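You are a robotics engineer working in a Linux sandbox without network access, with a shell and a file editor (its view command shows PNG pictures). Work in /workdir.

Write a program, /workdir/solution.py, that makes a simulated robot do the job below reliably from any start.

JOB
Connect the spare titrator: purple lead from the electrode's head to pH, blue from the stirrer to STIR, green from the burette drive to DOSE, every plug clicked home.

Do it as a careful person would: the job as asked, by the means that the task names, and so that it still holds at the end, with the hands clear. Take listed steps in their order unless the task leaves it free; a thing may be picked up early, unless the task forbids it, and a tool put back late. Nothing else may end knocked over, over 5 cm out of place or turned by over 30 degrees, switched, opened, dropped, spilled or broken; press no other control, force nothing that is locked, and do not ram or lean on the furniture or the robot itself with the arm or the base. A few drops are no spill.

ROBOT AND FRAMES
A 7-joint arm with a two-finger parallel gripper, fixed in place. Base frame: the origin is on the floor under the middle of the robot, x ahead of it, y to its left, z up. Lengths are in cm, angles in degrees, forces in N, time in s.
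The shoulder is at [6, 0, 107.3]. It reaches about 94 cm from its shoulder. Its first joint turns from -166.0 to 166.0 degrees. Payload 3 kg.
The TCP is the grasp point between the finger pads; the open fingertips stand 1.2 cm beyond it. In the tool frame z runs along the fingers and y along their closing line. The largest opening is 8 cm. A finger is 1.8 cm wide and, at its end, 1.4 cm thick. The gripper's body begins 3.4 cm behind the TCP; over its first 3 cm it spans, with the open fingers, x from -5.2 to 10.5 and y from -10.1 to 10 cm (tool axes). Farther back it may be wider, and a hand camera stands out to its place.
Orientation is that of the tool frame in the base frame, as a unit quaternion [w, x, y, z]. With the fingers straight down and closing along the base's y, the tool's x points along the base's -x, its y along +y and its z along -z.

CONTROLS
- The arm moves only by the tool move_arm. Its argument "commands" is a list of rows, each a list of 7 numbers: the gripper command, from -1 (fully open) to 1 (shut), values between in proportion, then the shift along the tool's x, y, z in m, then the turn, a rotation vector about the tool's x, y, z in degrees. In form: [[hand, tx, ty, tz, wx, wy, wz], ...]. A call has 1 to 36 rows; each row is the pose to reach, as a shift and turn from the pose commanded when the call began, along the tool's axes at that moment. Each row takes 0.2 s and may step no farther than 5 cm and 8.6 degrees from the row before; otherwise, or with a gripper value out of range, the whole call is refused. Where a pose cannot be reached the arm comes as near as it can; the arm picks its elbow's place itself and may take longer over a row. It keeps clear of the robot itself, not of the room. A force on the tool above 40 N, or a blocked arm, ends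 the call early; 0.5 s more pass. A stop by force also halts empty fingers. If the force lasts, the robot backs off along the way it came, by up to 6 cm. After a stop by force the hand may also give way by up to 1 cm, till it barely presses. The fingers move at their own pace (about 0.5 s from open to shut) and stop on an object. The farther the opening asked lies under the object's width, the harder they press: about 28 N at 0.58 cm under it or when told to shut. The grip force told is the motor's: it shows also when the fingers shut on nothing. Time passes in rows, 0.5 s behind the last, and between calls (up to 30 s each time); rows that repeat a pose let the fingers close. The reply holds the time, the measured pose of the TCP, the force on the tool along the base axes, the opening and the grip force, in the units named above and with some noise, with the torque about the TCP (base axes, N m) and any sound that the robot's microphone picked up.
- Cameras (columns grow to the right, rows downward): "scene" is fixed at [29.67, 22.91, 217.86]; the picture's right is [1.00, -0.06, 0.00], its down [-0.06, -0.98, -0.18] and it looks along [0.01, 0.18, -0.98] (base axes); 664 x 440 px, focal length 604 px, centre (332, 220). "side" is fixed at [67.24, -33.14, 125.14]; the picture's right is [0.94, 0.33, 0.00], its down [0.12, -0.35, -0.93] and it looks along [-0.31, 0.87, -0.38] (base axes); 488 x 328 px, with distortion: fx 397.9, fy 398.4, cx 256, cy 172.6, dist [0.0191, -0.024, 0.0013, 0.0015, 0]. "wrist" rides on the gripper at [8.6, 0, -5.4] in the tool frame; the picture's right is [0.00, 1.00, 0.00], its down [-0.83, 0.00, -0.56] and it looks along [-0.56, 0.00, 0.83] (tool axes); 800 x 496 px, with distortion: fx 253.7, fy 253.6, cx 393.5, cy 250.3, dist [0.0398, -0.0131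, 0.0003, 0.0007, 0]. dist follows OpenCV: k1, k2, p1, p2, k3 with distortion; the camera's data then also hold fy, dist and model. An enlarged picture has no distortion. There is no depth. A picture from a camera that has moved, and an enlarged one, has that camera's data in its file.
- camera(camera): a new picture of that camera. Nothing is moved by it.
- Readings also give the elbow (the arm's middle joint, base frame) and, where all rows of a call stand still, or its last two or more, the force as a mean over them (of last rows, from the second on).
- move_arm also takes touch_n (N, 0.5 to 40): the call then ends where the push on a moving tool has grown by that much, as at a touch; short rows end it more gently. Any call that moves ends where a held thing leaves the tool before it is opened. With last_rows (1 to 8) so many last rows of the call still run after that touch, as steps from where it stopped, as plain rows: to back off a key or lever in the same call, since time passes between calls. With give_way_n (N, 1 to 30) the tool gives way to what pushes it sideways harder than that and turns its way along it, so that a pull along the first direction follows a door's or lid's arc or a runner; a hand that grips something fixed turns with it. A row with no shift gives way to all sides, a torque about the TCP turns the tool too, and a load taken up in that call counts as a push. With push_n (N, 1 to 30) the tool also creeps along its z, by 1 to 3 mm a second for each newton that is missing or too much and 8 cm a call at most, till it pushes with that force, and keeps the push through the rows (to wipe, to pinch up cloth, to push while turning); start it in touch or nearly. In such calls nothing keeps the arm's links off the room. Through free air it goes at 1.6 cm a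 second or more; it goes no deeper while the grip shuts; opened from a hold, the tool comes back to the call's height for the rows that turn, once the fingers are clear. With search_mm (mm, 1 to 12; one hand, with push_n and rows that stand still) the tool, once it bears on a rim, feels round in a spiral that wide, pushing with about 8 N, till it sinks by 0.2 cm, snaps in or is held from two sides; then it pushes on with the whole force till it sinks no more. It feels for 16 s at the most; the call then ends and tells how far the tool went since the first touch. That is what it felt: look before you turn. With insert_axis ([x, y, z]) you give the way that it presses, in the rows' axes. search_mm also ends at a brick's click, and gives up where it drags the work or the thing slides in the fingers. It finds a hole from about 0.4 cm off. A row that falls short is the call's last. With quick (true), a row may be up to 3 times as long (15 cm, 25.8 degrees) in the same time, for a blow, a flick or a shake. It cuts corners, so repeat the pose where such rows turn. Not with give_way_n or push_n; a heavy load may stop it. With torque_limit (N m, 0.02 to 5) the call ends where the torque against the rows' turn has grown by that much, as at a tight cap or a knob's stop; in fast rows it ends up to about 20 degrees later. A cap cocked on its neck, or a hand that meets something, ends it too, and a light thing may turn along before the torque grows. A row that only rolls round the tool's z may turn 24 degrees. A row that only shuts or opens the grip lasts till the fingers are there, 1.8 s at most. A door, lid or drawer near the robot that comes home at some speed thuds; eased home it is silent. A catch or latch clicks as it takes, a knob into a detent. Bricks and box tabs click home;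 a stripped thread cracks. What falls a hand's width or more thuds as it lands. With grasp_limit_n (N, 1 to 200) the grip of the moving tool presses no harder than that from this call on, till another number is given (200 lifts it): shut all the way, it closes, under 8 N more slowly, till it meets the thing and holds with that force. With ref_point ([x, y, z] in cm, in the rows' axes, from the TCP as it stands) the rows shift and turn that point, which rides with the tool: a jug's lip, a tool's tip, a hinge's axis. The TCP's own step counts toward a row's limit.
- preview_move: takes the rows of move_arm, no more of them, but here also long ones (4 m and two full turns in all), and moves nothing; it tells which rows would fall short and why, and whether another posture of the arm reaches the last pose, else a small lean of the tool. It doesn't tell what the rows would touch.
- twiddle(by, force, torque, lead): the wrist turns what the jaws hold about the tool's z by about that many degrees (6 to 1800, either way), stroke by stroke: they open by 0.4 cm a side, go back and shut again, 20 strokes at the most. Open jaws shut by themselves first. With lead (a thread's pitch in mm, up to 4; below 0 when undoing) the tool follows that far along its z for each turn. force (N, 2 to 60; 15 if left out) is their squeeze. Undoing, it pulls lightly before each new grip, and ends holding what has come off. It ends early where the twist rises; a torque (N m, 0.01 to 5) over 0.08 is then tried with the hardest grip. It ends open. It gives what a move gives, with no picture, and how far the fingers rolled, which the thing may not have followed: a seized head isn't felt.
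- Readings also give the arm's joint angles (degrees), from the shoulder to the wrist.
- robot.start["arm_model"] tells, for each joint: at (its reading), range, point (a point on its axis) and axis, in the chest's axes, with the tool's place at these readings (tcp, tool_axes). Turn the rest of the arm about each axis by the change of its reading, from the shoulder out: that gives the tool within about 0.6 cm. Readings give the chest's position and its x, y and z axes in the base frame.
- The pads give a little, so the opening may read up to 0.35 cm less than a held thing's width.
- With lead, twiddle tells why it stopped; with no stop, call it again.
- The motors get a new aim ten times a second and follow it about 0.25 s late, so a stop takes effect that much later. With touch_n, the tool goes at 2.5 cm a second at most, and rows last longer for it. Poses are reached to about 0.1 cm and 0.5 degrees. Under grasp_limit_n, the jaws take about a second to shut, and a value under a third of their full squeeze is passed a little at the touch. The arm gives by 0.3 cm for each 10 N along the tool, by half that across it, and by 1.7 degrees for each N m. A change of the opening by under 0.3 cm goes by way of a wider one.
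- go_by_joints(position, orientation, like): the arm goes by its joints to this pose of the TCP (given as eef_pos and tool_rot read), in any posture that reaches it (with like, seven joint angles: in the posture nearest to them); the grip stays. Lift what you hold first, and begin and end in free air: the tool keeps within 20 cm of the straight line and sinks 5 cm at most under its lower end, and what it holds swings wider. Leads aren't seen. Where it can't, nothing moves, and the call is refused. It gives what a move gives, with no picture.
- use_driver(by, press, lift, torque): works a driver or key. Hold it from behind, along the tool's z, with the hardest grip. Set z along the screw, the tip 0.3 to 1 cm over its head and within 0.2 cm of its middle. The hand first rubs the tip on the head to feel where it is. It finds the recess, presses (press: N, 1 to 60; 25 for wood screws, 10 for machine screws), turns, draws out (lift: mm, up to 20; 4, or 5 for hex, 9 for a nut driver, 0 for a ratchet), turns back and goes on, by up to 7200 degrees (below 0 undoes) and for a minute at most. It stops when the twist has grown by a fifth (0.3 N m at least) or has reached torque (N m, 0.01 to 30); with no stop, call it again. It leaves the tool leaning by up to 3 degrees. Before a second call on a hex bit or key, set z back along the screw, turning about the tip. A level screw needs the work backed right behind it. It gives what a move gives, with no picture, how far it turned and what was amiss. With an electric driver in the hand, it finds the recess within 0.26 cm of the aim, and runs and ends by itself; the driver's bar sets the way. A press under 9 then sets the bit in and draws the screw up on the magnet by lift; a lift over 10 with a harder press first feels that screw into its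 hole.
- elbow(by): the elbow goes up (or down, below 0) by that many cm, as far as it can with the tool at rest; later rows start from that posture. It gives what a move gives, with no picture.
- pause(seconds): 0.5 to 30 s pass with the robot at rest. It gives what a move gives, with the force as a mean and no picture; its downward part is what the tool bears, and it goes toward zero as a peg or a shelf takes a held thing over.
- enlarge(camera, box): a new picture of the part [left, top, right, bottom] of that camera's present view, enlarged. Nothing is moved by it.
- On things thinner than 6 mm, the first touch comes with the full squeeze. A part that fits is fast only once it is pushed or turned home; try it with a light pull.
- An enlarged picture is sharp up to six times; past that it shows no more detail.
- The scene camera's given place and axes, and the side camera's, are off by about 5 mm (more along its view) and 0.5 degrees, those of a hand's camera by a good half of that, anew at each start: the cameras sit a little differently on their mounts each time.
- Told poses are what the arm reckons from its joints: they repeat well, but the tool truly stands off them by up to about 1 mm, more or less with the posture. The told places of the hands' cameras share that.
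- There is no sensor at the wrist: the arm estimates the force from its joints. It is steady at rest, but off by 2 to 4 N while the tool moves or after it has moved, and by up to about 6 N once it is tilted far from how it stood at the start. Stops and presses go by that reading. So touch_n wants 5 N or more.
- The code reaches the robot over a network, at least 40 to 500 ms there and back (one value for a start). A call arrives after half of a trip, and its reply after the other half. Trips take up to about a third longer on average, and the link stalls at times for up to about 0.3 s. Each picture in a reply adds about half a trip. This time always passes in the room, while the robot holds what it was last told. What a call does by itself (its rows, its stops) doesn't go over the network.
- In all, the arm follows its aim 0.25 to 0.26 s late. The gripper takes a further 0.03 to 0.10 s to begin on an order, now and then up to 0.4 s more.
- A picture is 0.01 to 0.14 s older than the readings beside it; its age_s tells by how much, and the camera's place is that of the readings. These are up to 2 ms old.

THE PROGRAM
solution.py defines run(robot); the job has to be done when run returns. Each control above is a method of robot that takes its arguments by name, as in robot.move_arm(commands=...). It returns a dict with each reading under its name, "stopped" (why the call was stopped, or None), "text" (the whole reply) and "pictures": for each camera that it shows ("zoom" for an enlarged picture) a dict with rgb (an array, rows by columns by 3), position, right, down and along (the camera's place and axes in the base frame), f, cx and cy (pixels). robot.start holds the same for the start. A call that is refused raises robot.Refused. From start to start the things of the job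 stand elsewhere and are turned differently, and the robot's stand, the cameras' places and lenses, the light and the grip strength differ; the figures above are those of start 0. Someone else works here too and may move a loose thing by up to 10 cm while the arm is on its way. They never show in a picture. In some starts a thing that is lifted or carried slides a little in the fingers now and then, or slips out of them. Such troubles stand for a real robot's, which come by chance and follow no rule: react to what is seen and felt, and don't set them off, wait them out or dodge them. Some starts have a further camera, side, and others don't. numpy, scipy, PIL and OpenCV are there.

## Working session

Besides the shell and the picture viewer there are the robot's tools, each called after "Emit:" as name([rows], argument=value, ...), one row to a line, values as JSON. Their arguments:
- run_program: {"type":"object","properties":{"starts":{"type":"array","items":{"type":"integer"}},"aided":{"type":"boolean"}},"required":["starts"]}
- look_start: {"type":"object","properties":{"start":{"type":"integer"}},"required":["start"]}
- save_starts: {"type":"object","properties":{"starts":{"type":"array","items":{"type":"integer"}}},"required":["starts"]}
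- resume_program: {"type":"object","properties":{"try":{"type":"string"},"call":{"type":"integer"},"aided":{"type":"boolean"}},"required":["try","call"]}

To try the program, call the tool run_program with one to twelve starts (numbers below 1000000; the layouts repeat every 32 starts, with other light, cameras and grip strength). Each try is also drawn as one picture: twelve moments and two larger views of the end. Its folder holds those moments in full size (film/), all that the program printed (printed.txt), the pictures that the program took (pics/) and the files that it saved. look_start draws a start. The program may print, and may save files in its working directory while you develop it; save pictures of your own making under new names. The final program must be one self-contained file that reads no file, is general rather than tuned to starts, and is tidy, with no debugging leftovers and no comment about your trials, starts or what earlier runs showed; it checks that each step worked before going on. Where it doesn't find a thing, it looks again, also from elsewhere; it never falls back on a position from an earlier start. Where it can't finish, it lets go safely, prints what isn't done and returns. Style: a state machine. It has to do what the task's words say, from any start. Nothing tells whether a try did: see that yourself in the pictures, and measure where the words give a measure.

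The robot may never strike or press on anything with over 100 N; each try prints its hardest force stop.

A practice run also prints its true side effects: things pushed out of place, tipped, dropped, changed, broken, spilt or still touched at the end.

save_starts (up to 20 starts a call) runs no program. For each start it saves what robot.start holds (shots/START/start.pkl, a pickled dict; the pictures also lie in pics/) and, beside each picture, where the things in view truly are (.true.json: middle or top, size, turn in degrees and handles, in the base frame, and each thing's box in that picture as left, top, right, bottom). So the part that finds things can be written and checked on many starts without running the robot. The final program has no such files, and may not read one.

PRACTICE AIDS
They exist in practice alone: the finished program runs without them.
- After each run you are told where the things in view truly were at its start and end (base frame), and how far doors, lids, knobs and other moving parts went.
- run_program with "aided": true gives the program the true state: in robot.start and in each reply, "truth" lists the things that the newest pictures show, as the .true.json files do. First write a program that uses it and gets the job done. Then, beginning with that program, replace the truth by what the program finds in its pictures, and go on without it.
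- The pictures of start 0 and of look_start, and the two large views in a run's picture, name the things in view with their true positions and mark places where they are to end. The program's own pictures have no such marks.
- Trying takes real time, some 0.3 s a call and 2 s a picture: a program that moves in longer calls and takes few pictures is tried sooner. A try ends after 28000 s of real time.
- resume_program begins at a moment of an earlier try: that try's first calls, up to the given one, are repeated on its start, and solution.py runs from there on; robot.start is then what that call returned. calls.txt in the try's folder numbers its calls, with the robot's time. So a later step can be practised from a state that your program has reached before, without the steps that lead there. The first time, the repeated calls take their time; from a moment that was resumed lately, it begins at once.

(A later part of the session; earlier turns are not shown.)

Emit:
run_program(starts=[1,2,3,4,5,6,7,8,10,11,12,13], aided=true)

```text
start 1: the program ran to its end; ended at 283 s after 169 calls; force stops 0; side effects: none; picture: runs/021_start1/film.png
truly, at the start (base frame, cm): green lead middle [29.4, 43.1, 74.3]; green plug middle [12.5, 57.9, 74.6], turned 48.0 degrees; green plug middle [46.0, 28.0, 74.6], turned -132.0 degrees; blue lead middle [27.7, 56.7, 74.3]; blue plug middle [12.2, 73.2, 74.7], turned 41.0 degrees; blue plug middle [41.2, 38.8, 74.7], turned -154.0 degrees; purple lead middle [33.4, 41.7, 74.5]; purple plug middle [18.2, 59.5, 74.7], turned 17.0 degrees; purple plug middle [53.0, 27.9, 74.7], turned -129.0 degrees
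truly, at the end (base frame, cm): green lead middle [37.7, 38.2, 76.4]; green plug middle [40.8, 49.3, 79.0], turned -45.0 degrees; green plug middle [53.2, 36.9, 79.0], turned -45.0 degrees; blue lead middle [24.5, 52.2, 76.4]; blue plug middle [21.5, 68.9, 79.0], turned -45.0 degrees; blue plug middle [37.5, 53.0, 79.0], turned -44.0 degrees; purple lead middle [26.2, 65.2, 85.4]; purple plug middle [26.4, 73.8, 94.5], turned 68.0 degrees; purple plug middle [33.8, 56.4, 79.0], turned -45.0 degrees; green case middle [60.3, 13.7, 74.8], turned -51.0 degrees; tin middle [66.3, 19.7, 74.8], turned -30.0 degrees
truly, parts that move: mailer left inner wall turns from 90 (shut) to 0 (open) degrees: 0 at the start, 0 to 0 on the way, 0 at the end; mailer left wall top turns from 90 (shut) to 0 (open) degrees: 0 at the start, 0 to 0 on the way, 0 at the end; mailer left outer wall turns from 90 (shut) to 0 (open) degrees: 0 at the start, 0 to 0 on the way, 0 at the end; mailer left back ear turns from 90 (shut) to 0 (open) degrees: 0 at the start, 0 to 0 on the way, 0 at the end; mailer left front ear turns from 90 (shut) to 0 (open) degrees: -0 at the start, -0 to -0 on the way, -0 at the end
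 | pH@15 rak@17 OK | head@42 OK | rrer@63 rak@65 OK | STIR@90 rak@92 OK | rive@117 loc gra car aim ins(feel;snap) rel che | DOSE@136 OK END cpu 14 plugged [1, 1, 1, 1, 1, 1]

start 2: the program crashed; ended at 234 s after 193 calls; force stops 0; side effects: none; picture: runs/021_start2/film.png
truly, at the start (base frame, cm): green lead middle [33.6, 40.7, 74.3]; green plug middle [17.8, 56.7, 74.6], turned 44.0 degrees; green plug middle [49.0, 24.4, 74.6], turned -136.0 degrees; blue lead middle [36.4, 50.7, 74.4]; blue plug middle [24.8, 70.0, 74.7], turned 36.0 degrees; blue plug middle [41.8, 29.3, 74.7], turned -180.0 degrees; purple lead middle [39.6, 45.3, 74.3]; purple plug middle [23.7, 64.0, 74.7], turned 40.0 degrees; purple plug middle [55.0, 26.3, 74.7], turned -141.0 degrees
truly, at the end (base frame, cm): green lead middle [33.7, 40.8, 74.3]; green plug middle [17.8, 56.7, 74.6], turned 44.0 degrees; green plug middle [49.0, 24.4, 74.6], turned -137.0 degrees; blue lead middle [20.6, 48.5, 64.7]; blue plug middle [30.3, 58.0, 77.1], turned -51.0 degrees; blue plug middle [18.7, 46.6, 43.1], turned 85.0 degrees; purple lead middle [32.5, 63.0, 84.5]; purple plug middle [33.5, 73.7, 94.5], turned -14.0 degrees; purple plug middle [40.8, 56.4, 79.0], turned -45.0 degrees; square titrant bottle middle [11.2, 79.8, 78.4], turned -45.0 degrees; head thumb nut middle [4.5, 74.5, 74.8], turned -45.0 degrees; vent filter middle [16.9, 86.5, 76.8], turned -45.0 degrees; valve lever middle [13.0, 88.8, 76.3], turned -45.0 degrees; head thumb nut middle [0.2, 78.7, 74.8], turned -45.0 degrees
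truly, parts that move: mailer left inner wall turns from 90 (shut) to 0 (open) degrees: 0 at the start, 0 to 0 on the way, 0 at the end; mailer left wall top turns from 90 (shut) to 0 (open) degrees: 0 at the start, 0 to 0 on the way, 0 at the end; mailer left outer wall turns from 90 (shut) to 0 (open) degrees: 0 at the start, 0 to 0 on the way, 0 at the end; mailer left front ear turns from 90 (shut) to 0 (open) degrees: -0 at the start, -0 to -0 on the way, -0 at the end
 | pH@15 OK | head@34 loc gra car aim ins car aim ins car aim INS rel che | rrer@69 loc gra loc gra loc gra loc gra loc gra loc gra loc gra loc gra loc gra loc gra loc gra loc gra loc gra loc gra loc gra loc gra loc gra loc gra loc gra loc gra loc gra loc gra loc gra cpu 24 plugged [1, 1, 0, 0, 0, 0]
Traceback (most recent call last):
  File "solution.py", line 1404, in run
    c=CALLS[0]; state=state()
                      ~~~~~^^
  File "solution.py", line 1155, in locate
    pairs = self.pairings(plugs[colour], colour)
  File "solution.py", line 1075, in pairings
    pairs = [(plug, sockets[int(self.bench.heading(plug) > 0)]) for plug in plugs]
                    ~~~~~~~^^^^^^^^^^^^^^^^^^^^^^^^^^^^^^^^^^^
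IndexError: list index out of range

start 3: the program ran to its end; ended at 276 s after 195 calls; force stops 0; side effects: none; picture: runs/021_start3/film.png
truly, at the start (base frame, cm): green lead middle [39.7, 43.3, 74.3]; green plug middle [23.0, 58.3, 74.6], turned 48.0 degrees; green plug middle [56.2, 28.1, 74.6], turned -132.0 degrees; blue lead middle [43.6, 52.5, 74.6]; blue plug middle [25.7, 66.5, 74.7], turned -126.0 degrees; blue plug middle [62.6, 40.1, 74.7], turned 58.0 degrees; purple lead middle [50.6, 45.4, 74.5]; purple plug middle [35.0, 64.2, 74.7], turned -136.0 degrees; purple plug middle [67.9, 28.6, 74.7], turned 55.0 degrees
truly, at the end (base frame, cm): green lead middle [53.3, 35.0, 76.4]; green plug middle [55.0, 49.3, 78.9], turned -45.0 degrees; green plug middle [67.3, 36.9, 79.0], turned -45.0 degrees; blue lead middle [36.2, 53.8, 76.2]; blue plug middle [35.7, 69.0, 79.0], turned 134.0 degrees; blue plug middle [51.6, 53.0, 79.0], turned 136.0 degrees; purple lead middle [40.8, 64.5, 85.4]; purple plug middle [40.5, 73.8, 94.5], turned 12.0 degrees; purple plug middle [47.9, 56.4, 79.0], turned -45.0 degrees; green case middle [74.5, 13.7, 74.8], turned -51.0 degrees; tin middle [80.5, 19.7, 74.8], turned -30.0 degrees
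truly, parts that move: mailer left inner wall turns from 90 (shut) to 0 (open) degrees: 0 at the start, 0 to 0 on the way, 0 at the end; mailer left outer wall turns from 90 (shut) to 0 (open) degrees: 0 at the start, 0 to 0 on the way, 0 at the end; mailer left back ear turns from 90 (shut) to 0 (open) degrees: 0 at the start, 0 to 0 on the way, 0 at the end; mailer left wall top turns from 90 (shut) to 0 (open) degrees: 0 at the start, 0 to 0 on the way, 0 at the end
 | pH@15 rak@17 OK | head@41 rak@43 rak@50 rak@57(#60 touch) rak@64 rak@71 OK | rrer@99 OK | STIR@118 rak@120 OK | rive@144 loc gra car aim ins(#158 touch;feel;snap) rel che | DOSE@163 OK END cpu 17 plugged [1, 1, 1, 1, 1, 1]

start 4: the program crashed; ended at 634 s after 352 calls; force stops 1, the hardest at 40 N; side effects: none; picture: runs/021_start4/film.png
truly, at the start (base frame, cm): green lead middle [38.4, 34.0, 74.3]; green plug middle [21.8, 49.1, 74.6], turned 47.0 degrees; green plug middle [54.7, 18.5, 74.6], turned -133.0 degrees; blue lead middle [32.7, 52.3, 74.3]; blue plug middle [19.3, 70.6, 74.7], turned 35.0 degrees; blue plug middle [45.7, 33.7, 74.7], turned -145.0 degrees; purple lead middle [42.9, 41.1, 74.3]; purple plug middle [27.1, 59.7, 74.7], turned 40.0 degrees; purple plug middle [58.4, 22.1, 74.7], turned -140.0 degrees
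truly, at the end (base frame, cm): green lead middle [31.5, 38.2, 75.4]; green plug middle [27.3, 38.8, 74.9], turned -27.0 degrees; green plug middle [48.6, 33.7, 74.6], turned -59.0 degrees; blue lead middle [22.1, 44.2, 76.0]; blue plug middle [28.6, 61.8, 79.0], turned -45.0 degrees; blue plug middle [30.5, 39.9, 75.3], turned -64.0 degrees; purple lead middle [29.1, 53.0, 84.1]; purple plug middle [33.4, 66.5, 94.7], turned 131.0 degrees; purple plug middle [32.3, 35.9, 75.0], turned -135.0 degrees; square titrant bottle middle [11.2, 72.7, 78.4], turned -45.0 degrees
truly, parts that move: mailer left inner wall turns from 90 (shut) to 0 (open) degrees: 0 at the start, 0 to 0 on the way, 0 at the end; mailer left wall top turns from 90 (shut) to 0 (open) degrees: 0 at the start, 0 to 0 on the way, 0 at the end; mailer left outer wall turns from 90 (shut) to 0 (open) degrees: 0 at the start, 0 to 0 on the way, 0 at the end; mailer left front ear turns from 90 (shut) to 0 (open) degrees: -0 at the start, -0 to -0 on the way, -0 at the end; mailer left back ear turns from 90 (shut) to 0 (open) degrees: 0 at the start, 0 to 0 on the way, 0 at the end
 | pH@15 rak@17 rak@24(#27 limit at 40 N) rak@31 rak@38 rak@45 rak@52 loc loc | head@67 rak@69 OK | rrer@95 OK(#114 short;JOINTS) | rrer@119 rak@121 rak@128 OK | rive@153 loc gra car aim ins(feel;snap) rel che | DOSE@172 OK ins che che che che che ins | pH@202 rak@204(pop) rak@215 rak@228 rak@243 rak@250(#253 touch;pop) loc(#256 short;JOINTS) gra car aim INS rel che che che che che che | STIR@296 rak@298 rak@311(pop) loc(pop) gra loc loc gra cpu 41 plugged [1, 1, 1, 0, 1, 0]
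Traceback (most recent call last):
  File "solution.py", line 1404, in run
    c=CALLS[0]; state=state()
                      ~~~~~^^
  File "solution.py", line 1155, in locate
    pairs = self.pairings(plugs[colour], colour)
  File "solution.py", line 1075, in pairings
    pairs = [(plug, sockets[int(self.bench.heading(plug) > 0)]) for plug in plugs]
                    ~~~~~~~^^^^^^^^^^^^^^^^^^^^^^^^^^^^^^^^^^^
IndexError: list index out of range

start 5: the program ran to its end; ended at 327 s after 210 calls; force stops 1, the hardest at 40 N; side effects: none; picture: runs/021_start5/film.png
truly, at the start (base frame, cm): green lead middle [36.6, 28.1, 74.3]; green plug middle [20.1, 43.3, 74.7], turned 47.0 degrees; green plug middle [52.9, 12.7, 74.6], turned -133.0 degrees; blue lead middle [26.9, 37.2, 74.3]; blue plug middle [13.0, 55.2, 74.7], turned 37.0 degrees; blue plug middle [40.4, 19.0, 74.7], turned -143.0 degrees; purple lead middle [33.4, 46.5, 74.3]; purple plug middle [16.4, 64.1, 74.7], turned 43.0 degrees; purple plug middle [50.1, 28.6, 74.7], turned -137.0 degrees
truly, at the end (base frame, cm): green lead middle [41.3, 27.4, 76.4]; green plug middle [44.4, 38.7, 79.0], turned -45.0 degrees; green plug middle [56.8, 26.3, 79.0], turned -45.0 degrees; blue lead middle [28.2, 41.5, 78.4]; blue plug middle [25.1, 58.3, 79.0], turned -45.0 degrees; blue plug middle [41.0, 42.4, 79.0], turned -45.0 degrees; purple lead middle [28.6, 51.6, 86.2]; purple plug middle [29.9, 63.2, 94.5], turned -140.0 degrees; purple plug middle [37.3, 45.8, 79.0], turned -45.0 degrees; green case middle [63.9, 3.1, 74.8], turned -51.0 degrees
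truly, parts that move: mailer left inner wall turns from 90 (shut) to 0 (open) degrees: 0 at the start, 0 to 0 on the way, 0 at the end; mailer left wall top turns from 90 (shut) to 0 (open) degrees: 0 at the start, 0 to 0 on the way, 0 at the end; mailer left outer wall turns from 90 (shut) to 0 (open) degrees: 0 at the start, 0 to 0 on the way, 0 at the end; mailer left back ear turns from 90 (shut) to 0 (open) degrees: 0 at the start, 0 to 0 on the way, 0 at the end
 | pH@15 rak@17(#21 limit at 40 N) rak@24(#27 touch) rak@31 OK | head@56 rak@58(#61 touch) loc loc loc | rrer@83 OK | STIR@103 OK | rive@123 OK | DOSE@143 OK(#162 short;JOINTS) ins che che che che che ins | head@176 OK END cpu 22 plugged [1, 1, 1, 1, 1, 1]

start 6: the program ran to its end; ended at 232 s after 171 calls; force stops 0; side effects: none; picture: runs/021_start6/film.png
truly, at the start (base frame, cm): green lead middle [41.4, 43.3, 74.3]; green plug middle [25.2, 58.9, 74.6], turned 46.0 degrees; green plug middle [57.3, 27.5, 74.6], turned -134.0 degrees; blue lead middle [36.3, 54.9, 74.3]; blue plug middle [18.8, 69.3, 74.7], turned 50.0 degrees; blue plug middle [53.6, 40.1, 74.7], turned -130.0 degrees; purple lead middle [49.3, 46.8, 74.3]; purple plug middle [31.4, 63.5, 74.7], turned 46.0 degrees; purple plug middle [66.9, 29.8, 74.7], turned -134.0 degrees
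truly, at the end (base frame, cm): green lead middle [51.9, 38.0, 76.4]; green plug middle [55.0, 49.3, 79.0], turned -45.0 degrees; green plug middle [67.4, 36.9, 79.0], turned -45.0 degrees; blue lead middle [38.8, 52.1, 76.5]; blue plug middle [35.7, 68.9, 79.0], turned -45.0 degrees; blue plug middle [51.6, 53.0, 79.0], turned -45.0 degrees; purple lead middle [40.9, 65.1, 85.8]; purple plug middle [40.5, 73.8, 94.5], turned -27.0 degrees; purple plug middle [47.9, 56.4, 79.0], turned -45.0 degrees; green case middle [74.5, 13.6, 74.8], turned -51.0 degrees; tin middle [80.5, 19.7, 74.8], turned -30.0 degrees
truly, parts that move: mailer left inner wall turns from 90 (shut) to 0 (open) degrees: 0 at the start, 0 to 0 on the way, 0 at the end; mailer left wall top turns from 90 (shut) to 0 (open) degrees: 0 at the start, 0 to 0 on the way, 0 at the end; mailer left outer wall turns from 90 (shut) to 0 (open) degrees: 0 at the start, 0 to 0 on the way, 0 at the end; mailer left back ear turns from 90 (shut) to 0 (open) degrees: 0 at the start, 0 to 0 on the way, 0 at the end
 | pH@15 rak@17 OK | head@41 rak@43 rak@50 OK | rrer@78 OK | STIR@97 OK | rive@116 OK | DOSE@136 OK END cpu 14 plugged [1, 1, 1, 1, 1, 1]

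start 7: the program ran to its end; ended at 517 s after 313 calls; force stops 10, the hardest at 63 N; side effects: none; picture: runs/021_start7/film.png
truly, at the start (base frame, cm): green lead middle [43.7, 39.0, 74.3]; green plug middle [27.2, 54.3, 74.6], turned 47.0 degrees; green plug middle [59.8, 23.4, 74.6], turned -133.0 degrees; blue lead middle [42.1, 59.6, 74.3]; blue plug middle [25.0, 74.3, 74.7], turned 52.0 degrees; blue plug middle [59.8, 45.8, 74.7], turned -127.0 degrees; purple lead middle [51.4, 50.1, 74.4]; purple plug middle [29.8, 59.2, 74.7], turned 84.0 degrees; purple plug middle [69.4, 33.9, 74.7], turned -134.0 degrees
truly, at the end (base frame, cm): green lead middle [51.7, 38.6, 77.7]; green plug middle [54.8, 49.4, 79.1], turned -49.0 degrees; green plug middle [67.4, 36.9, 79.0], turned -45.0 degrees; blue lead middle [40.7, 52.2, 79.7]; blue plug middle [35.5, 68.8, 79.0], turned -46.0 degrees; blue plug middle [51.6, 53.0, 78.9], turned -45.0 degrees; purple lead middle [40.8, 65.2, 85.7]; purple plug middle [40.5, 73.8, 94.5], turned -94.0 degrees; purple plug middle [47.9, 56.4, 79.0], turned -45.0 degrees; tin middle [80.5, 19.7, 74.8], turned -30.0 degrees; green case middle [74.5, 13.7, 74.8], turned -51.0 degrees
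truly, parts that move: mailer left inner wall turns from 90 (shut) to 0 (open) degrees: 0 at the start, 0 to 0 on the way, 0 at the end; mailer left wall top turns from 90 (shut) to 0 (open) degrees: 0 at the start, 0 to 0 on the way, 0 at the end; mailer left outer wall turns from 90 (shut) to 0 (open) degrees: 0 at the start, 0 to 0 on the way, 0 at the end; mailer left back ear turns from 90 (shut) to 0 (open) degrees: 0 at the start, 0 to 0 on the way, 0 at the end; mailer left front ear turns from 90 (shut) to 0 (open) degrees: -0 at the start, -0 to -0 on the way, -0 at the end
 | pH@15 rak@19(#20 limit at 40 N) rak@22(#23 limit at 40 N) rak@25(#26 limit at 42 N) rak@28(#29 limit at 40 N) rak@31(#32 limit at 40 N) rak@34 rak@41 OK | head@66 OK | rrer@87 rak@89 rak@96 loc gra car aim ins(#115 touch;#116 touch) car aim ins rel che | rrer@132 rak@134 OK | STIR@159 rak@161 rak@168 OK | rive@193 OK | DOSE@212 loc gra loc gra loc gra loc gra loc gra loc gra loc gra loc gra OK(#288 limit at 51 N) ins che(#290 limit at 63 N) che(#292 limit at 50 N) che(#294 limit at 51 N;#296 limit at 43 N) reg@299 ins(#303 touch) rel che ins che che che  cpu 29 plugged [1, 1, 1, 1, 1, 1]

start 8: the program ran to its end; ended at 281 s after 189 calls; force stops 1, the hardest at 40 N; side effects: none; picture: runs/021_start8/film.png
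truly, at the start (base frame, cm): green lead middle [32.1, 23.1, 74.3]; green plug middle [17.3, 39.9, 74.6], turned 41.0 degrees; green plug middle [46.6, 5.9, 74.6], turned -139.0 degrees; blue lead middle [32.8, 42.2, 74.3]; blue plug middle [17.8, 59.3, 74.7], turned 41.0 degrees; blue plug middle [47.4, 24.9, 74.7], turned -139.0 degrees; purple lead middle [34.5, 29.3, 74.3]; purple plug middle [18.1, 47.4, 74.7], turned 41.0 degrees; purple plug middle [50.5, 10.8, 74.7], turned -139.0 degrees; square titrant bottle middle [7.6, 62.1, 78.4], turned -45.0 degrees; vent filter middle [13.4, 68.8, 76.8], turned -45.0 degrees
truly, at the end (base frame, cm): green lead middle [41.2, 20.5, 76.3]; green plug middle [44.4, 31.6, 79.0], turned -45.0 degrees; green plug middle [56.7, 19.3, 79.0], turned -45.0 degrees; blue lead middle [27.9, 34.5, 76.4]; blue plug middle [25.1, 51.3, 79.0], turned -45.0 degrees; blue plug middle [41.0, 35.3, 79.0], turned -45.0 degrees; purple lead middle [29.9, 46.9, 85.4]; purple plug middle [29.9, 56.1, 94.5], turned -106.0 degrees; purple plug middle [37.3, 38.7, 79.0], turned -45.0 degrees; green case middle [63.9, -4.0, 74.8], turned -51.0 degrees; tin middle [69.9, 2.0, 74.8], turned -30.0 degrees
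truly, parts that move: mailer left inner wall turns from 90 (shut) to 0 (open) degrees: 0 at the start, 0 to 0 on the way, 0 at the end; mailer left wall top turns from 90 (shut) to 0 (open) degrees: 0 at the start, 0 to 0 on the way, 0 at the end; mailer left outer wall turns from 90 (shut) to 0 (open) degrees: 0 at the start, 0 to 0 on the way, 0 at the end; mailer left back ear turns from 90 (shut) to 0 (open) degrees: 0 at the start, 0 to 0 on the way, 0 at the end; mailer left front ear turns from 90 (shut) to 0 (open) degrees: -0 at the start, -0 to -0 on the way, -0 at the end
 | pH@15 OK | head@35 rak@37 OK | rrer@65 rak@67(#70 limit at 40 N;#71 short) loc(#73 short;JOINTS) rak@77 rak@84 OK | STIR@109 rak@111 OK | rive@136 OK | DOSE@155 OK END cpu 15 plugged [1, 1, 1, 1, 1, 1]

start 10: the program ran to its end; ended at 476 s after 313 calls; force stops 1, the hardest at 48 N; side effects: none; picture: runs/021_start10/film.png
truly, at the start (base frame, cm): green lead middle [49.7, 4.0, 74.3]; green plug middle [47.7, 26.3, 74.6], turned 5.0 degrees; green plug middle [51.3, -18.4, 74.6], turned -175.0 degrees; blue lead middle [55.4, 18.9, 74.3]; blue plug middle [55.0, 41.6, 74.7], turned 0.0 degrees; blue plug middle [55.3, -3.8, 74.7], turned -180.0 degrees; purple lead middle [59.1, 7.4, 74.3]; purple plug middle [58.1, 31.8, 74.7], turned 2.0 degrees; purple plug middle [59.5, -17.1, 74.7], turned -178.0 degrees
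truly, at the end (base frame, cm): green lead middle [53.3, 5.2, 76.2]; green plug middle [50.4, 26.1, 75.2], turned 13.0 degrees; green plug middle [63.7, -11.5, 79.0], turned -90.0 degrees; blue lead middle [54.1, 19.6, 76.5]; blue plug middle [64.0, 33.5, 79.0], turned -90.0 degrees; blue plug middle [64.0, 11.0, 79.0], turned -90.0 degrees; purple lead middle [60.6, 24.1, 84.7]; purple plug middle [70.7, 33.4, 94.6], turned 92.0 degrees; purple plug middle [54.1, 10.1, 75.1], turned -172.0 degrees
truly, parts that move: mailer left inner wall turns from 90 (shut) to 0 (open) degrees: 0 at the start, 0 to 0 on the way, 0 at the end; mailer left wall top turns from 90 (shut) to 0 (open) degrees: 0 at the start, 0 to 0 on the way, 0 at the end; mailer left outer wall turns from 90 (shut) to 0 (open) degrees: 0 at the start, 0 to 0 on the way, 0 at the end; mailer left front ear turns from 90 (shut) to 0 (open) degrees: -0 at the start, -0 to -0 on the way, -0 at the end; mailer left back ear turns from 90 (shut) to 0 (open) degrees: 0 at the start, 0 to 0 on the way, 0 at the end
 | pH@15 rak@17 rak@24 rak@31 rak@38 loc rak@55 OK | rrer@81 OK | rrer@100 OK | rive@120 loc gra car aim ins(feel;snap) rel che | DOSE@141 OK ins che che che che che ins | pH@170 rak@172(pop) loc(thud) rak@187(#191 limit at 48 N;pop) loc gra car aim put@204(#206 touch) OK che che che che reg@242 ins(#246 touch) rel che | STIR@250 rak@252(pop) loc gra loc gra loc gra OK che che che che che cpu 29 plugged [0, 1, 1, 1, 1, 0]

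start 11: the program ran to its end; ended at 340 s after 249 calls; force stops 0; side effects: none; picture: runs/021_start11/film.png
truly, at the start (base frame, cm): green lead middle [44.3, 1.4, 74.3]; green plug middle [42.8, 23.8, 74.6], turned 3.0 degrees; green plug middle [45.3, -21.1, 74.6], turned -177.0 degrees; blue lead middle [55.0, 12.0, 74.3]; blue plug middle [61.0, 33.8, 74.7], turned -16.0 degrees; blue plug middle [48.5, -9.8, 74.7], turned 164.0 degrees; purple lead middle [55.8, -2.6, 74.3]; purple plug middle [57.3, 21.9, 74.7], turned -3.0 degrees; purple plug middle [53.9, -27.0, 74.7], turned 176.0 degrees; white flask middle [38.9, -43.8, 74.9], turned -82.0 degrees; green case middle [47.3, -43.0, 74.8], turned -96.0 degrees; tin middle [55.8, -43.0, 74.8], turned -75.0 degrees
truly, at the end (base frame, cm): green lead middle [48.6, -9.7, 76.3]; green plug middle [58.7, -4.0, 79.0], turned -91.0 degrees; green plug middle [58.7, -21.5, 79.0], turned -90.0 degrees; blue lead middle [49.3, 9.2, 76.6]; blue plug middle [59.0, 23.4, 79.0], turned -89.0 degrees; blue plug middle [59.0, 1.0, 79.0], turned -90.0 degrees; purple lead middle [61.6, 13.3, 84.6]; purple plug middle [65.8, 23.5, 94.5], turned 25.0 degrees; purple plug middle [58.8, 6.0, 79.0], turned -90.0 degrees; green case middle [47.3, -43.0, 74.8], turned -96.0 degrees
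truly, parts that move: mailer left inner wall turns from 90 (shut) to 0 (open) degrees: 0 at the start, 0 to 0 on the way, 0 at the end; mailer left wall top turns from 90 (shut) to 0 (open) degrees: 0 at the start, 0 to 0 on the way, 0 at the end; mailer left outer wall turns from 90 (shut) to 0 (open) degrees: 0 at the start, 0 to 0 on the way, 0 at the end; mailer left front ear turns from 90 (shut) to 0 (open) degrees: -0 at the start, -0 to -0 on the way, -0 at the end; mailer left back ear turns from 90 (shut) to 0 (open) degrees: 0 at the start, 0 to 0 on the way, 0 at the end
 | pH@15 rak@17 rak@24 loc gra loc gra loc gra(#48 short;#49 short) rak@50 OK | head@74 rak@76 rak@83 rak@90 rak@97 OK | rrer@125 OK | rrer@145 rak@147 rak@154 loc gra loc gra loc gra OK | rive@195 OK | DOSE@215 OK END cpu 24 plugged [1, 1, 1, 1, 1, 1]

start 12: the program ran to its end; ended at 251 s after 187 calls; force stops 0; side effects: none; picture: runs/021_start12/film.png
truly, at the start (base frame, cm): green lead middle [43.5, 34.4, 74.3]; green plug middle [28.1, 50.7, 74.6], turned 43.0 degrees; green plug middle [58.5, 17.7, 74.6], turned -137.0 degrees; blue lead middle [39.6, 54.6, 74.3]; blue plug middle [20.7, 67.0, 74.7], turned 56.0 degrees; blue plug middle [58.4, 41.8, 74.7], turned -124.0 degrees; purple lead middle [45.8, 40.5, 74.3]; purple plug middle [29.9, 59.1, 74.7], turned 40.0 degrees; purple plug middle [61.3, 21.6, 74.7], turned -140.0 degrees
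truly, at the end (base frame, cm): green lead middle [48.3, 34.6, 76.4]; green plug middle [51.4, 45.8, 79.0], turned -45.0 degrees; green plug middle [63.8, 33.4, 79.0], turned -45.0 degrees; blue lead middle [35.1, 48.7, 76.4]; blue plug middle [32.2, 65.4, 79.0], turned -45.0 degrees; blue plug middle [48.1, 49.5, 79.0], turned -45.0 degrees; purple lead middle [37.2, 61.1, 85.6]; purple plug middle [37.0, 70.2, 94.5], turned -41.0 degrees; purple plug middle [44.4, 52.9, 79.0], turned -45.0 degrees; green case middle [70.9, 10.1, 74.8], turned -51.0 degrees; tin middle [76.9, 16.1, 74.8], turned -30.0 degrees
truly, parts that move: mailer left inner wall turns from 90 (shut) to 0 (open) degrees: 0 at the start, 0 to 0 on the way, 0 at the end; mailer left wall top turns from 90 (shut) to 0 (open) degrees: 0 at the start, 0 to 0 on the way, 0 at the end; mailer left outer wall turns from 90 (shut) to 0 (open) degrees: 0 at the start, 0 to 0 on the way, 0 at the end; mailer left back ear turns from 90 (shut) to 0 (open) degrees: 0 at the start, 0 to 0 on the way, 0 at the end; mailer left front ear turns from 90 (shut) to 0 (open) degrees: -0 at the start, -0 to -0 on the way, -0 at the end
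 | pH@15 OK | head@34 rak@36 rak@43 OK | rrer@69 rak@71 rak@78 OK | STIR@102 rak@104(#107 touch) rak@111 OK | rive@135 OK | DOSE@155 OK END cpu 14 plugged [1, 1, 1, 1, 1, 1]

start 13: the program ran to its end; ended at 369 s after 222 calls; force stops 1, the hardest at 40 N; side effects: none; picture: runs/021_start13/film.png
truly, at the start (base frame, cm): green lead middle [39.9, 38.3, 74.3]; green plug middle [22.8, 52.8, 74.6], turned 49.0 degrees; green plug middle [56.9, 23.6, 74.6], turned -131.0 degrees; blue lead middle [31.9, 48.0, 74.3]; blue plug middle [13.3, 61.0, 74.7], turned 54.0 degrees; blue plug middle [50.1, 34.4, 74.7], turned -126.0 degrees; purple lead middle [38.4, 53.3, 74.3]; purple plug middle [19.1, 68.2, 74.7], turned 52.0 degrees; purple plug middle [57.5, 38.0, 74.7], turned -128.0 degrees
truly, at the end (base frame, cm): green lead middle [48.0, 35.2, 76.4]; green plug middle [51.1, 45.8, 78.9], turned -52.0 degrees; green plug middle [63.8, 33.4, 79.0], turned -45.0 degrees; blue lead middle [34.5, 48.8, 76.4]; blue plug middle [32.2, 65.4, 79.0], turned -45.0 degrees; blue plug middle [48.0, 49.4, 79.0], turned -45.0 degrees; purple lead middle [41.1, 59.3, 84.9]; purple plug middle [37.0, 70.2, 94.5], turned 139.0 degrees; purple plug middle [39.4, 39.7, 74.7], turned 175.0 degrees; green case middle [70.9, 10.1, 74.8], turned -51.0 degrees; tin middle [76.9, 16.1, 74.8], turned -30.0 degrees
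truly, parts that move: mailer left inner wall turns from 90 (shut) to 0 (open) degrees: 0 at the start, 0 to 0 on the way, 0 at the end; mailer left wall top turns from 90 (shut) to 0 (open) degrees: 0 at the start, 0 to 0 on the way, 0 at the end; mailer left outer wall turns from 90 (shut) to 0 (open) degrees: 0 at the start, 0 to 0 on the way, 0 at the end; mailer left front ear turns from 90 (shut) to 0 (open) degrees: -0 at the start, -0 to -0 on the way, -0 at the end; mailer left back ear turns from 90 (shut) to 0 (open) degrees: 0 at the start, 0 to 0 on the way, 0 at the end
Not done: the purple lead isn't home in pH.
 | pH@15 rak@17 rak@24 rak@31 loc loc loc | head@56 rak@58(#61 limit at 40 N) OK | rrer@84 OK | STIR@104 OK | rive@124 OK | DOSE@143 OK ins che che che che che ins | pH@172 rak@178(JOINTS;#186 touch) rak@189 loc rak@206 loc loc ins fin cpu 25 plugged [0, 1, 1, 1, 1, 1]
```

```bash
cd /workdir; ls; ls runs | tail -40; wc -l src/*.py dev/*.py dev/*.sh
```

```text
__pycache__
dev
old
pics
runs
shots
solution.py
src
start0
view
004_start0
005_start0
006_start3
007_start3
008_start0
009_start0
010_start12
010_start3
010_start9
011_start0
011_start11
012_start12
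012_start22
012_start30
012_start5
012_start7
012_start9
013_start8
014_start8
015_start8
016_start8
017_start8
018_start8
019_start0
019_start11
019_start8
019_start9
020_start8
021_start1
021_start10
021_start11
021_start12
021_start13
021_start2
021_start3
021_start4
021_start5
021_start6
021_start7
021_start8
    79 src/10_base.py
   168 src/20_view.py
    48 src/30_pads.py
   100 src/40_sockets.py
   198 src/50_plugs.py
   172 src/60_bench.py
   143 src/65_hand.py
    96 src/70_arm.py
   337 src/80_job.py
    22 dev/dl.py
     7 dev/ed.py
    14 dev/exp1.py
    24 dev/exp2.py
    18 dev/exp3.py
    47 dev/exp_common.py
    24 dev/explore1.py
    23 dev/explore2.py
    23 dev/explore3.py
    27 dev/explore4.py
    12 dev/explore5.py
    14 dev/grid.py
    32 dev/kin.py
    17 dev/layouts.py
    44 dev/lib0.py
    10 dev/mont.py
    14 dev/padview.py
    10 dev/rakes.py
    12 dev/sheet.py
     8 dev/show.py
    17 dev/survey1.py
    18 dev/t_bare.py
    15 dev/t_dims.py
    11 dev/t_el0.py
    22 dev/t_el1.py
    17 dev/t_held.py
    15 dev/t_miss.py
    13 dev/t_off.py
    14 dev/t_off2.py
     9 dev/t_off3.py
    13 dev/t_pads.py
    34 dev/t_pads2.py
    12 dev/t_pads3.py
    22 dev/t_plan.py
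    15 dev/t_plugs.py
    22 dev/t_rake.py
     8 dev/t_ring.py
    69 dev/trace.py
    27 dev/tri0.py
    10 dev/truths.py
     3 dev/mk.sh
  2129 total
```

```bash
cd /workdir; cat src/10_base.py src/20_view.py
```

```text
"""Connects the titrator's three leads, working from the hand camera alone.

Lengths are in cm, angles in degrees, forces in N.
"""
import itertools
from functools import cached_property, lru_cache

import cv2
import numpy as np
from scipy.optimize import least_squares
from scipy.spatial.transform import Rotation

UP = np.array([0.0, 0.0, 1.0])
HUES = {"purple": (265, 335), "blue": (195, 240), "green": (95, 160)}


# ---------------------------------------------------------------- geometry

def unit(vector):
    return np.asarray(vector, float) / np.linalg.norm(vector)


def wrap(angle):
    return (angle + 180.0) % 360.0 - 180.0


def rotation(vector):
    return Rotation.from_rotvec(vector, degrees=True).as_matrix()


def rotation_vector(matrix):
    return Rotation.from_matrix(matrix).as_rotvec(degrees=True)


def level_axes(heading, dip=0.0, roll=0.0):
    """Axes with x along a heading (dipping by dip), y to its left and z on top."""
    return Rotation.from_euler("ZYX", [heading, dip, roll], degrees=True).as_matrix()


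def hand_axes(lean):
    """The tool's axes in those of a held plug: camera behind, hand leaning back by lean."""
    return rotation([0, 180 - lean, 0])


class Pose:
    """A place and three axes (the columns of R)."""

    def __init__(self, p, R=None):
        self.p = np.array(p, float)
        self.R = np.eye(3) if R is None else np.array(R, float)

    def __call__(self, points):
        return np.asarray(points, float) @ self.R.T + self.p

    def __mul__(self, other):
        return Pose(self(other.p), self.R @ other.R)

    def inverse(self):
        return Pose(-self.p @ self.R, self.R.T)

    def local(self, points):
        return (np.asarray(points, float) - self.p) @ self.R

    def shifted(self, vector):
        return Pose(self.p + vector, self.R)

    def nudged(self, step):
        """Shifted by step[:3] and turned by step[3:], both in its own axes."""
        return self * Pose(step[:3], rotation(step[3:]))

    @property
    def heading(self):
        return float(np.degrees(np.arctan2(self.R[1, 0], self.R[0, 0])))

    @property
    def dip(self):
        return float(np.degrees(np.arcsin(-self.R[2, 0])))


# ---------------------------------------------------------------- pictures

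class Optics:
    """What is learnt about the hand camera: its true seat on the mount and its colour cast."""

    def __init__(self):
        self.seat = np.zeros(6)
        self.gain = np.ones(3, np.float32)


class View:
    """A picture of the hand camera, with the pose and opening of the hand that took it."""

    def __init__(self, picture, tool, opening, optics):
        self.raw, self.tool, self.opening, self.optics = picture["rgb"], tool, opening, optics
        axes = np.column_stack([picture["right"], picture["down"], picture["along"]])
        self.told = Pose(picture["position"], axes)
        self.focal = np.array([picture["f"], picture.get("fy", picture["f"])], float)
        self.centre = np.array([picture["cx"], picture["cy"]], float) - 0.5
        self.dist = np.array(picture.get("dist", np.zeros(5)), float)
        self.size = np.array(self.raw.shape[1::-1])

    @property
    def camera(self):
        return self.told.nudged(self.optics.seat)

    def project(self, points):
        """Pixels of base frame points; those behind the camera land far outside."""
        q = self.camera.local(points)
        x, y = (np.clip(q[..., i] / np.maximum(q[..., 2], 1e-3), -2.2, 2.2) for i in (0, 1))
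        k1, k2, p1, p2, k3 = self.dist
        r2 = x * x + y * y
        s = np.minimum(r2, 4.0)
        radial = 1 + s * (k1 + s * (k2 + s * k3))
        bent = np.stack([x * radial + 2 * p1 * x * y + p2 * (r2 + 2 * x * x),
                         y * radial + 2 * p2 * x * y + p1 * (r2 + 2 * y * y)], axis=-1)
        return np.where(q[..., 2:] > 0.1, bent * self.focal + self.centre, -1e4)

    def rays(self, pixels):
        flat = ((np.asarray(pixels, float) - self.centre) / self.focal).reshape(-1, 1, 2)
        flat = cv2.undistortPoints(flat, np.eye(3), self.dist).reshape(-1, 2)
        rays = np.column_stack([flat, np.ones(len(flat))]) @ self.camera.R.T
        return rays / np.linalg.norm(rays, axis=1, keepdims=True)

    def on_plane(self, pixels, point, normal=UP):
        rays, eye = self.rays(pixels), self.camera.p
        return eye + rays * (np.dot(point - eye, normal) / (rays @ normal))[:, None]

    def shows(self, pixels, border=2):
        return np.all((pixels >= border) & (pixels <= self.size - 1 - border), axis=-1)

    def scale(self, point):
        """Pixels to the cm at a point."""
        return self.focal[0] / max(self.camera.local(point)[2], 1.0)

    @cached_property
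    def rgb(self):
        return cv2.GaussianBlur(self.raw.astype(np.float32), (0, 0), 0.7) * self.optics.gain

    @cached_property
    def dark(self):
        return -self.rgb.mean(axis=2)

    @cached_property
    def hsv(self):
        return cv2.cvtColor(self.rgb / 255, cv2.COLOR_RGB2HSV)

    @cached_property
    def masks(self):
        """For each lead, 1 where a pixel has its colour."""
        hue, saturation, value = cv2.split(self.hsv)
        vivid = (saturation > 0.3) & (saturation * value > 0.05)
        return {colour: (vivid & (hue > low) & (hue < high)).astype(np.float32) for colour, (low, high) in HUES.items()}

    @cached_property
    def tints(self):
        """For each lead, how strongly a pixel leans toward its colour."""
        r, g, b = cv2.split(self.rgb)
        return {"purple": np.minimum(r, b) - g, "green": g - np.maximum(r, b), "blue": np.minimum(b - r, b + g - 2 * r)}

    def purity(self, colour):
        """From 0 to 1, how surely a pixel has a lead's colour, in light or shade."""
        share = self.tints[colour] / (12 - self.dark)
        return np.clip((share / max(np.percentile(share, 98), 0.3) - 0.08) / 0.35, 0, 1).astype(np.float32)


def sample(image, pixels):
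    """The image's values at an array of pixels."""
    grid = np.asarray(pixels, np.float32)
    rows = grid.reshape(len(grid), -1, 2)
    values = cv2.remap(image, rows, None, cv2.INTER_LINEAR, borderMode=cv2.BORDER_REPLICATE)
    return values.reshape(grid.shape[:-1] + image.shape[2:])


class Outline:
    """Points on the edges of a model, each with its edge's direction and a point on the inner side."""

    def __init__(self, points, tangents, inner):
        self.points, self.tangents = np.array(points, float), np.array(tangents, float)
        self.inner = np.broadcast_to(inner, self.points.shape).astype(float)

    @classmethod
    def of_segments(cls, segments, count):
        """From (start, end, inner point) triples."""
        share = ((np.arange(count) + 0.5) / count)[None, :, None]
        start, end, inner = np.array(segments, float).transpose(1, 0, 2)[:, :, None]
        points = start + share * (end - start)
        spread = lambda a: np.broadcast_to(a, points.shape).reshape(-1, 3)
        return cls(spread(points), spread(end - start), spread(inner))

    @classmethod
    def of_circle(cls, radius, count, x=0.0):
        """A circle round the model's x axis."""
        angle = np.linspace(0, 2 * np.pi, count, endpoint=False)
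        rim = np.column_stack([0 * angle, np.cos(angle), np.sin(angle)])
        return cls(radius * rim + [x, 0, 0], np.cross([1, 0, 0], rim), [x, 0, 0])

    def __add__(self, other):
        return Outline(*(np.vstack([getattr(self, name), getattr(other, name)])
                         for name in ("points", "tangents", "inner")))

    def only(self, keep):
        return Outline(self.points[keep], self.tangents[keep], self.inner[keep])

    def inside_out(self):
        return Outline(self.points, self.tangents, 1.1 * self.points - 0.1 * self.inner)

    def drawn(self, view, pose):
        """The points' pixels and the outward normals there."""
        pixels = view.project(pose(self.points))
        along = view.project(pose(self.points + 0.01 * self.tangents)) - pixels
        normals = along[:, ::-1] * [1, -1] / (np.linalg.norm(along, axis=1, keepdims=True) + 1e-9)
        outward = np.sum(normals * (pixels - view.project(pose(self.inner))), axis=1)
        return pixels, normals * np.where(outward < 0, -1, 1)[:, None]


class Match:
    """The steps down in a score image that lie within reach (pixels) of a model's outline."""

    def __init__(self, view, score, outline, pose, reach, least):
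        pixels, normals = outline.drawn(view, pose)
        steps = np.arange(-reach - 1.5, reach + 1.51, 0.5)
        profile = sample(score, pixels[:, None] + steps[None, :, None] * normals[:, None])
        drop, steps = profile[:, :-4] - profile[:, 4:], steps[2:-2]
        best = 1 + np.argmax((drop * (1 - 0.4 * (steps / (reach + 1)) ** 2))[:, 1:-1], axis=1)
        before, peak, after = (drop[np.arange(len(best)), best + i] for i in (-1, 0, 1))
        offset = steps[best] + np.clip(0.25 * (after - before) / (2 * peak - before - after + 1e-6), -0.5, 0.5)
        keep = (peak > least) & (peak >= np.maximum(before, after)) & view.shows(pixels)
        self.view, self.tried = view, len(pixels)
        self.points, self.normals = outline.points[keep], normals[keep]
        self.found = (pixels + offset[:, None] * normals)[keep]

    def misses(self, pose):
        return np.sum((self.view.project(pose(self.points)) - self.found) * self.normals, axis=1)

    def agreement(self, pose, within):
        """The share of the outline that lies on an edge of the picture."""
        return np.sum(np.abs(self.misses(pose)) < within) / max(self.tried, 1)


def solve(misses, start, prior):
    """Least squares that let stray edges go but keep to the prior (a function of the unknowns)."""
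    def residuals(x):
        m = misses(x)
        return np.concatenate([np.sign(m) * np.sqrt(np.log1p(m * m)), prior(x)])
    return least_squares(residuals, start, x_scale="jac", max_nfev=25).x
```

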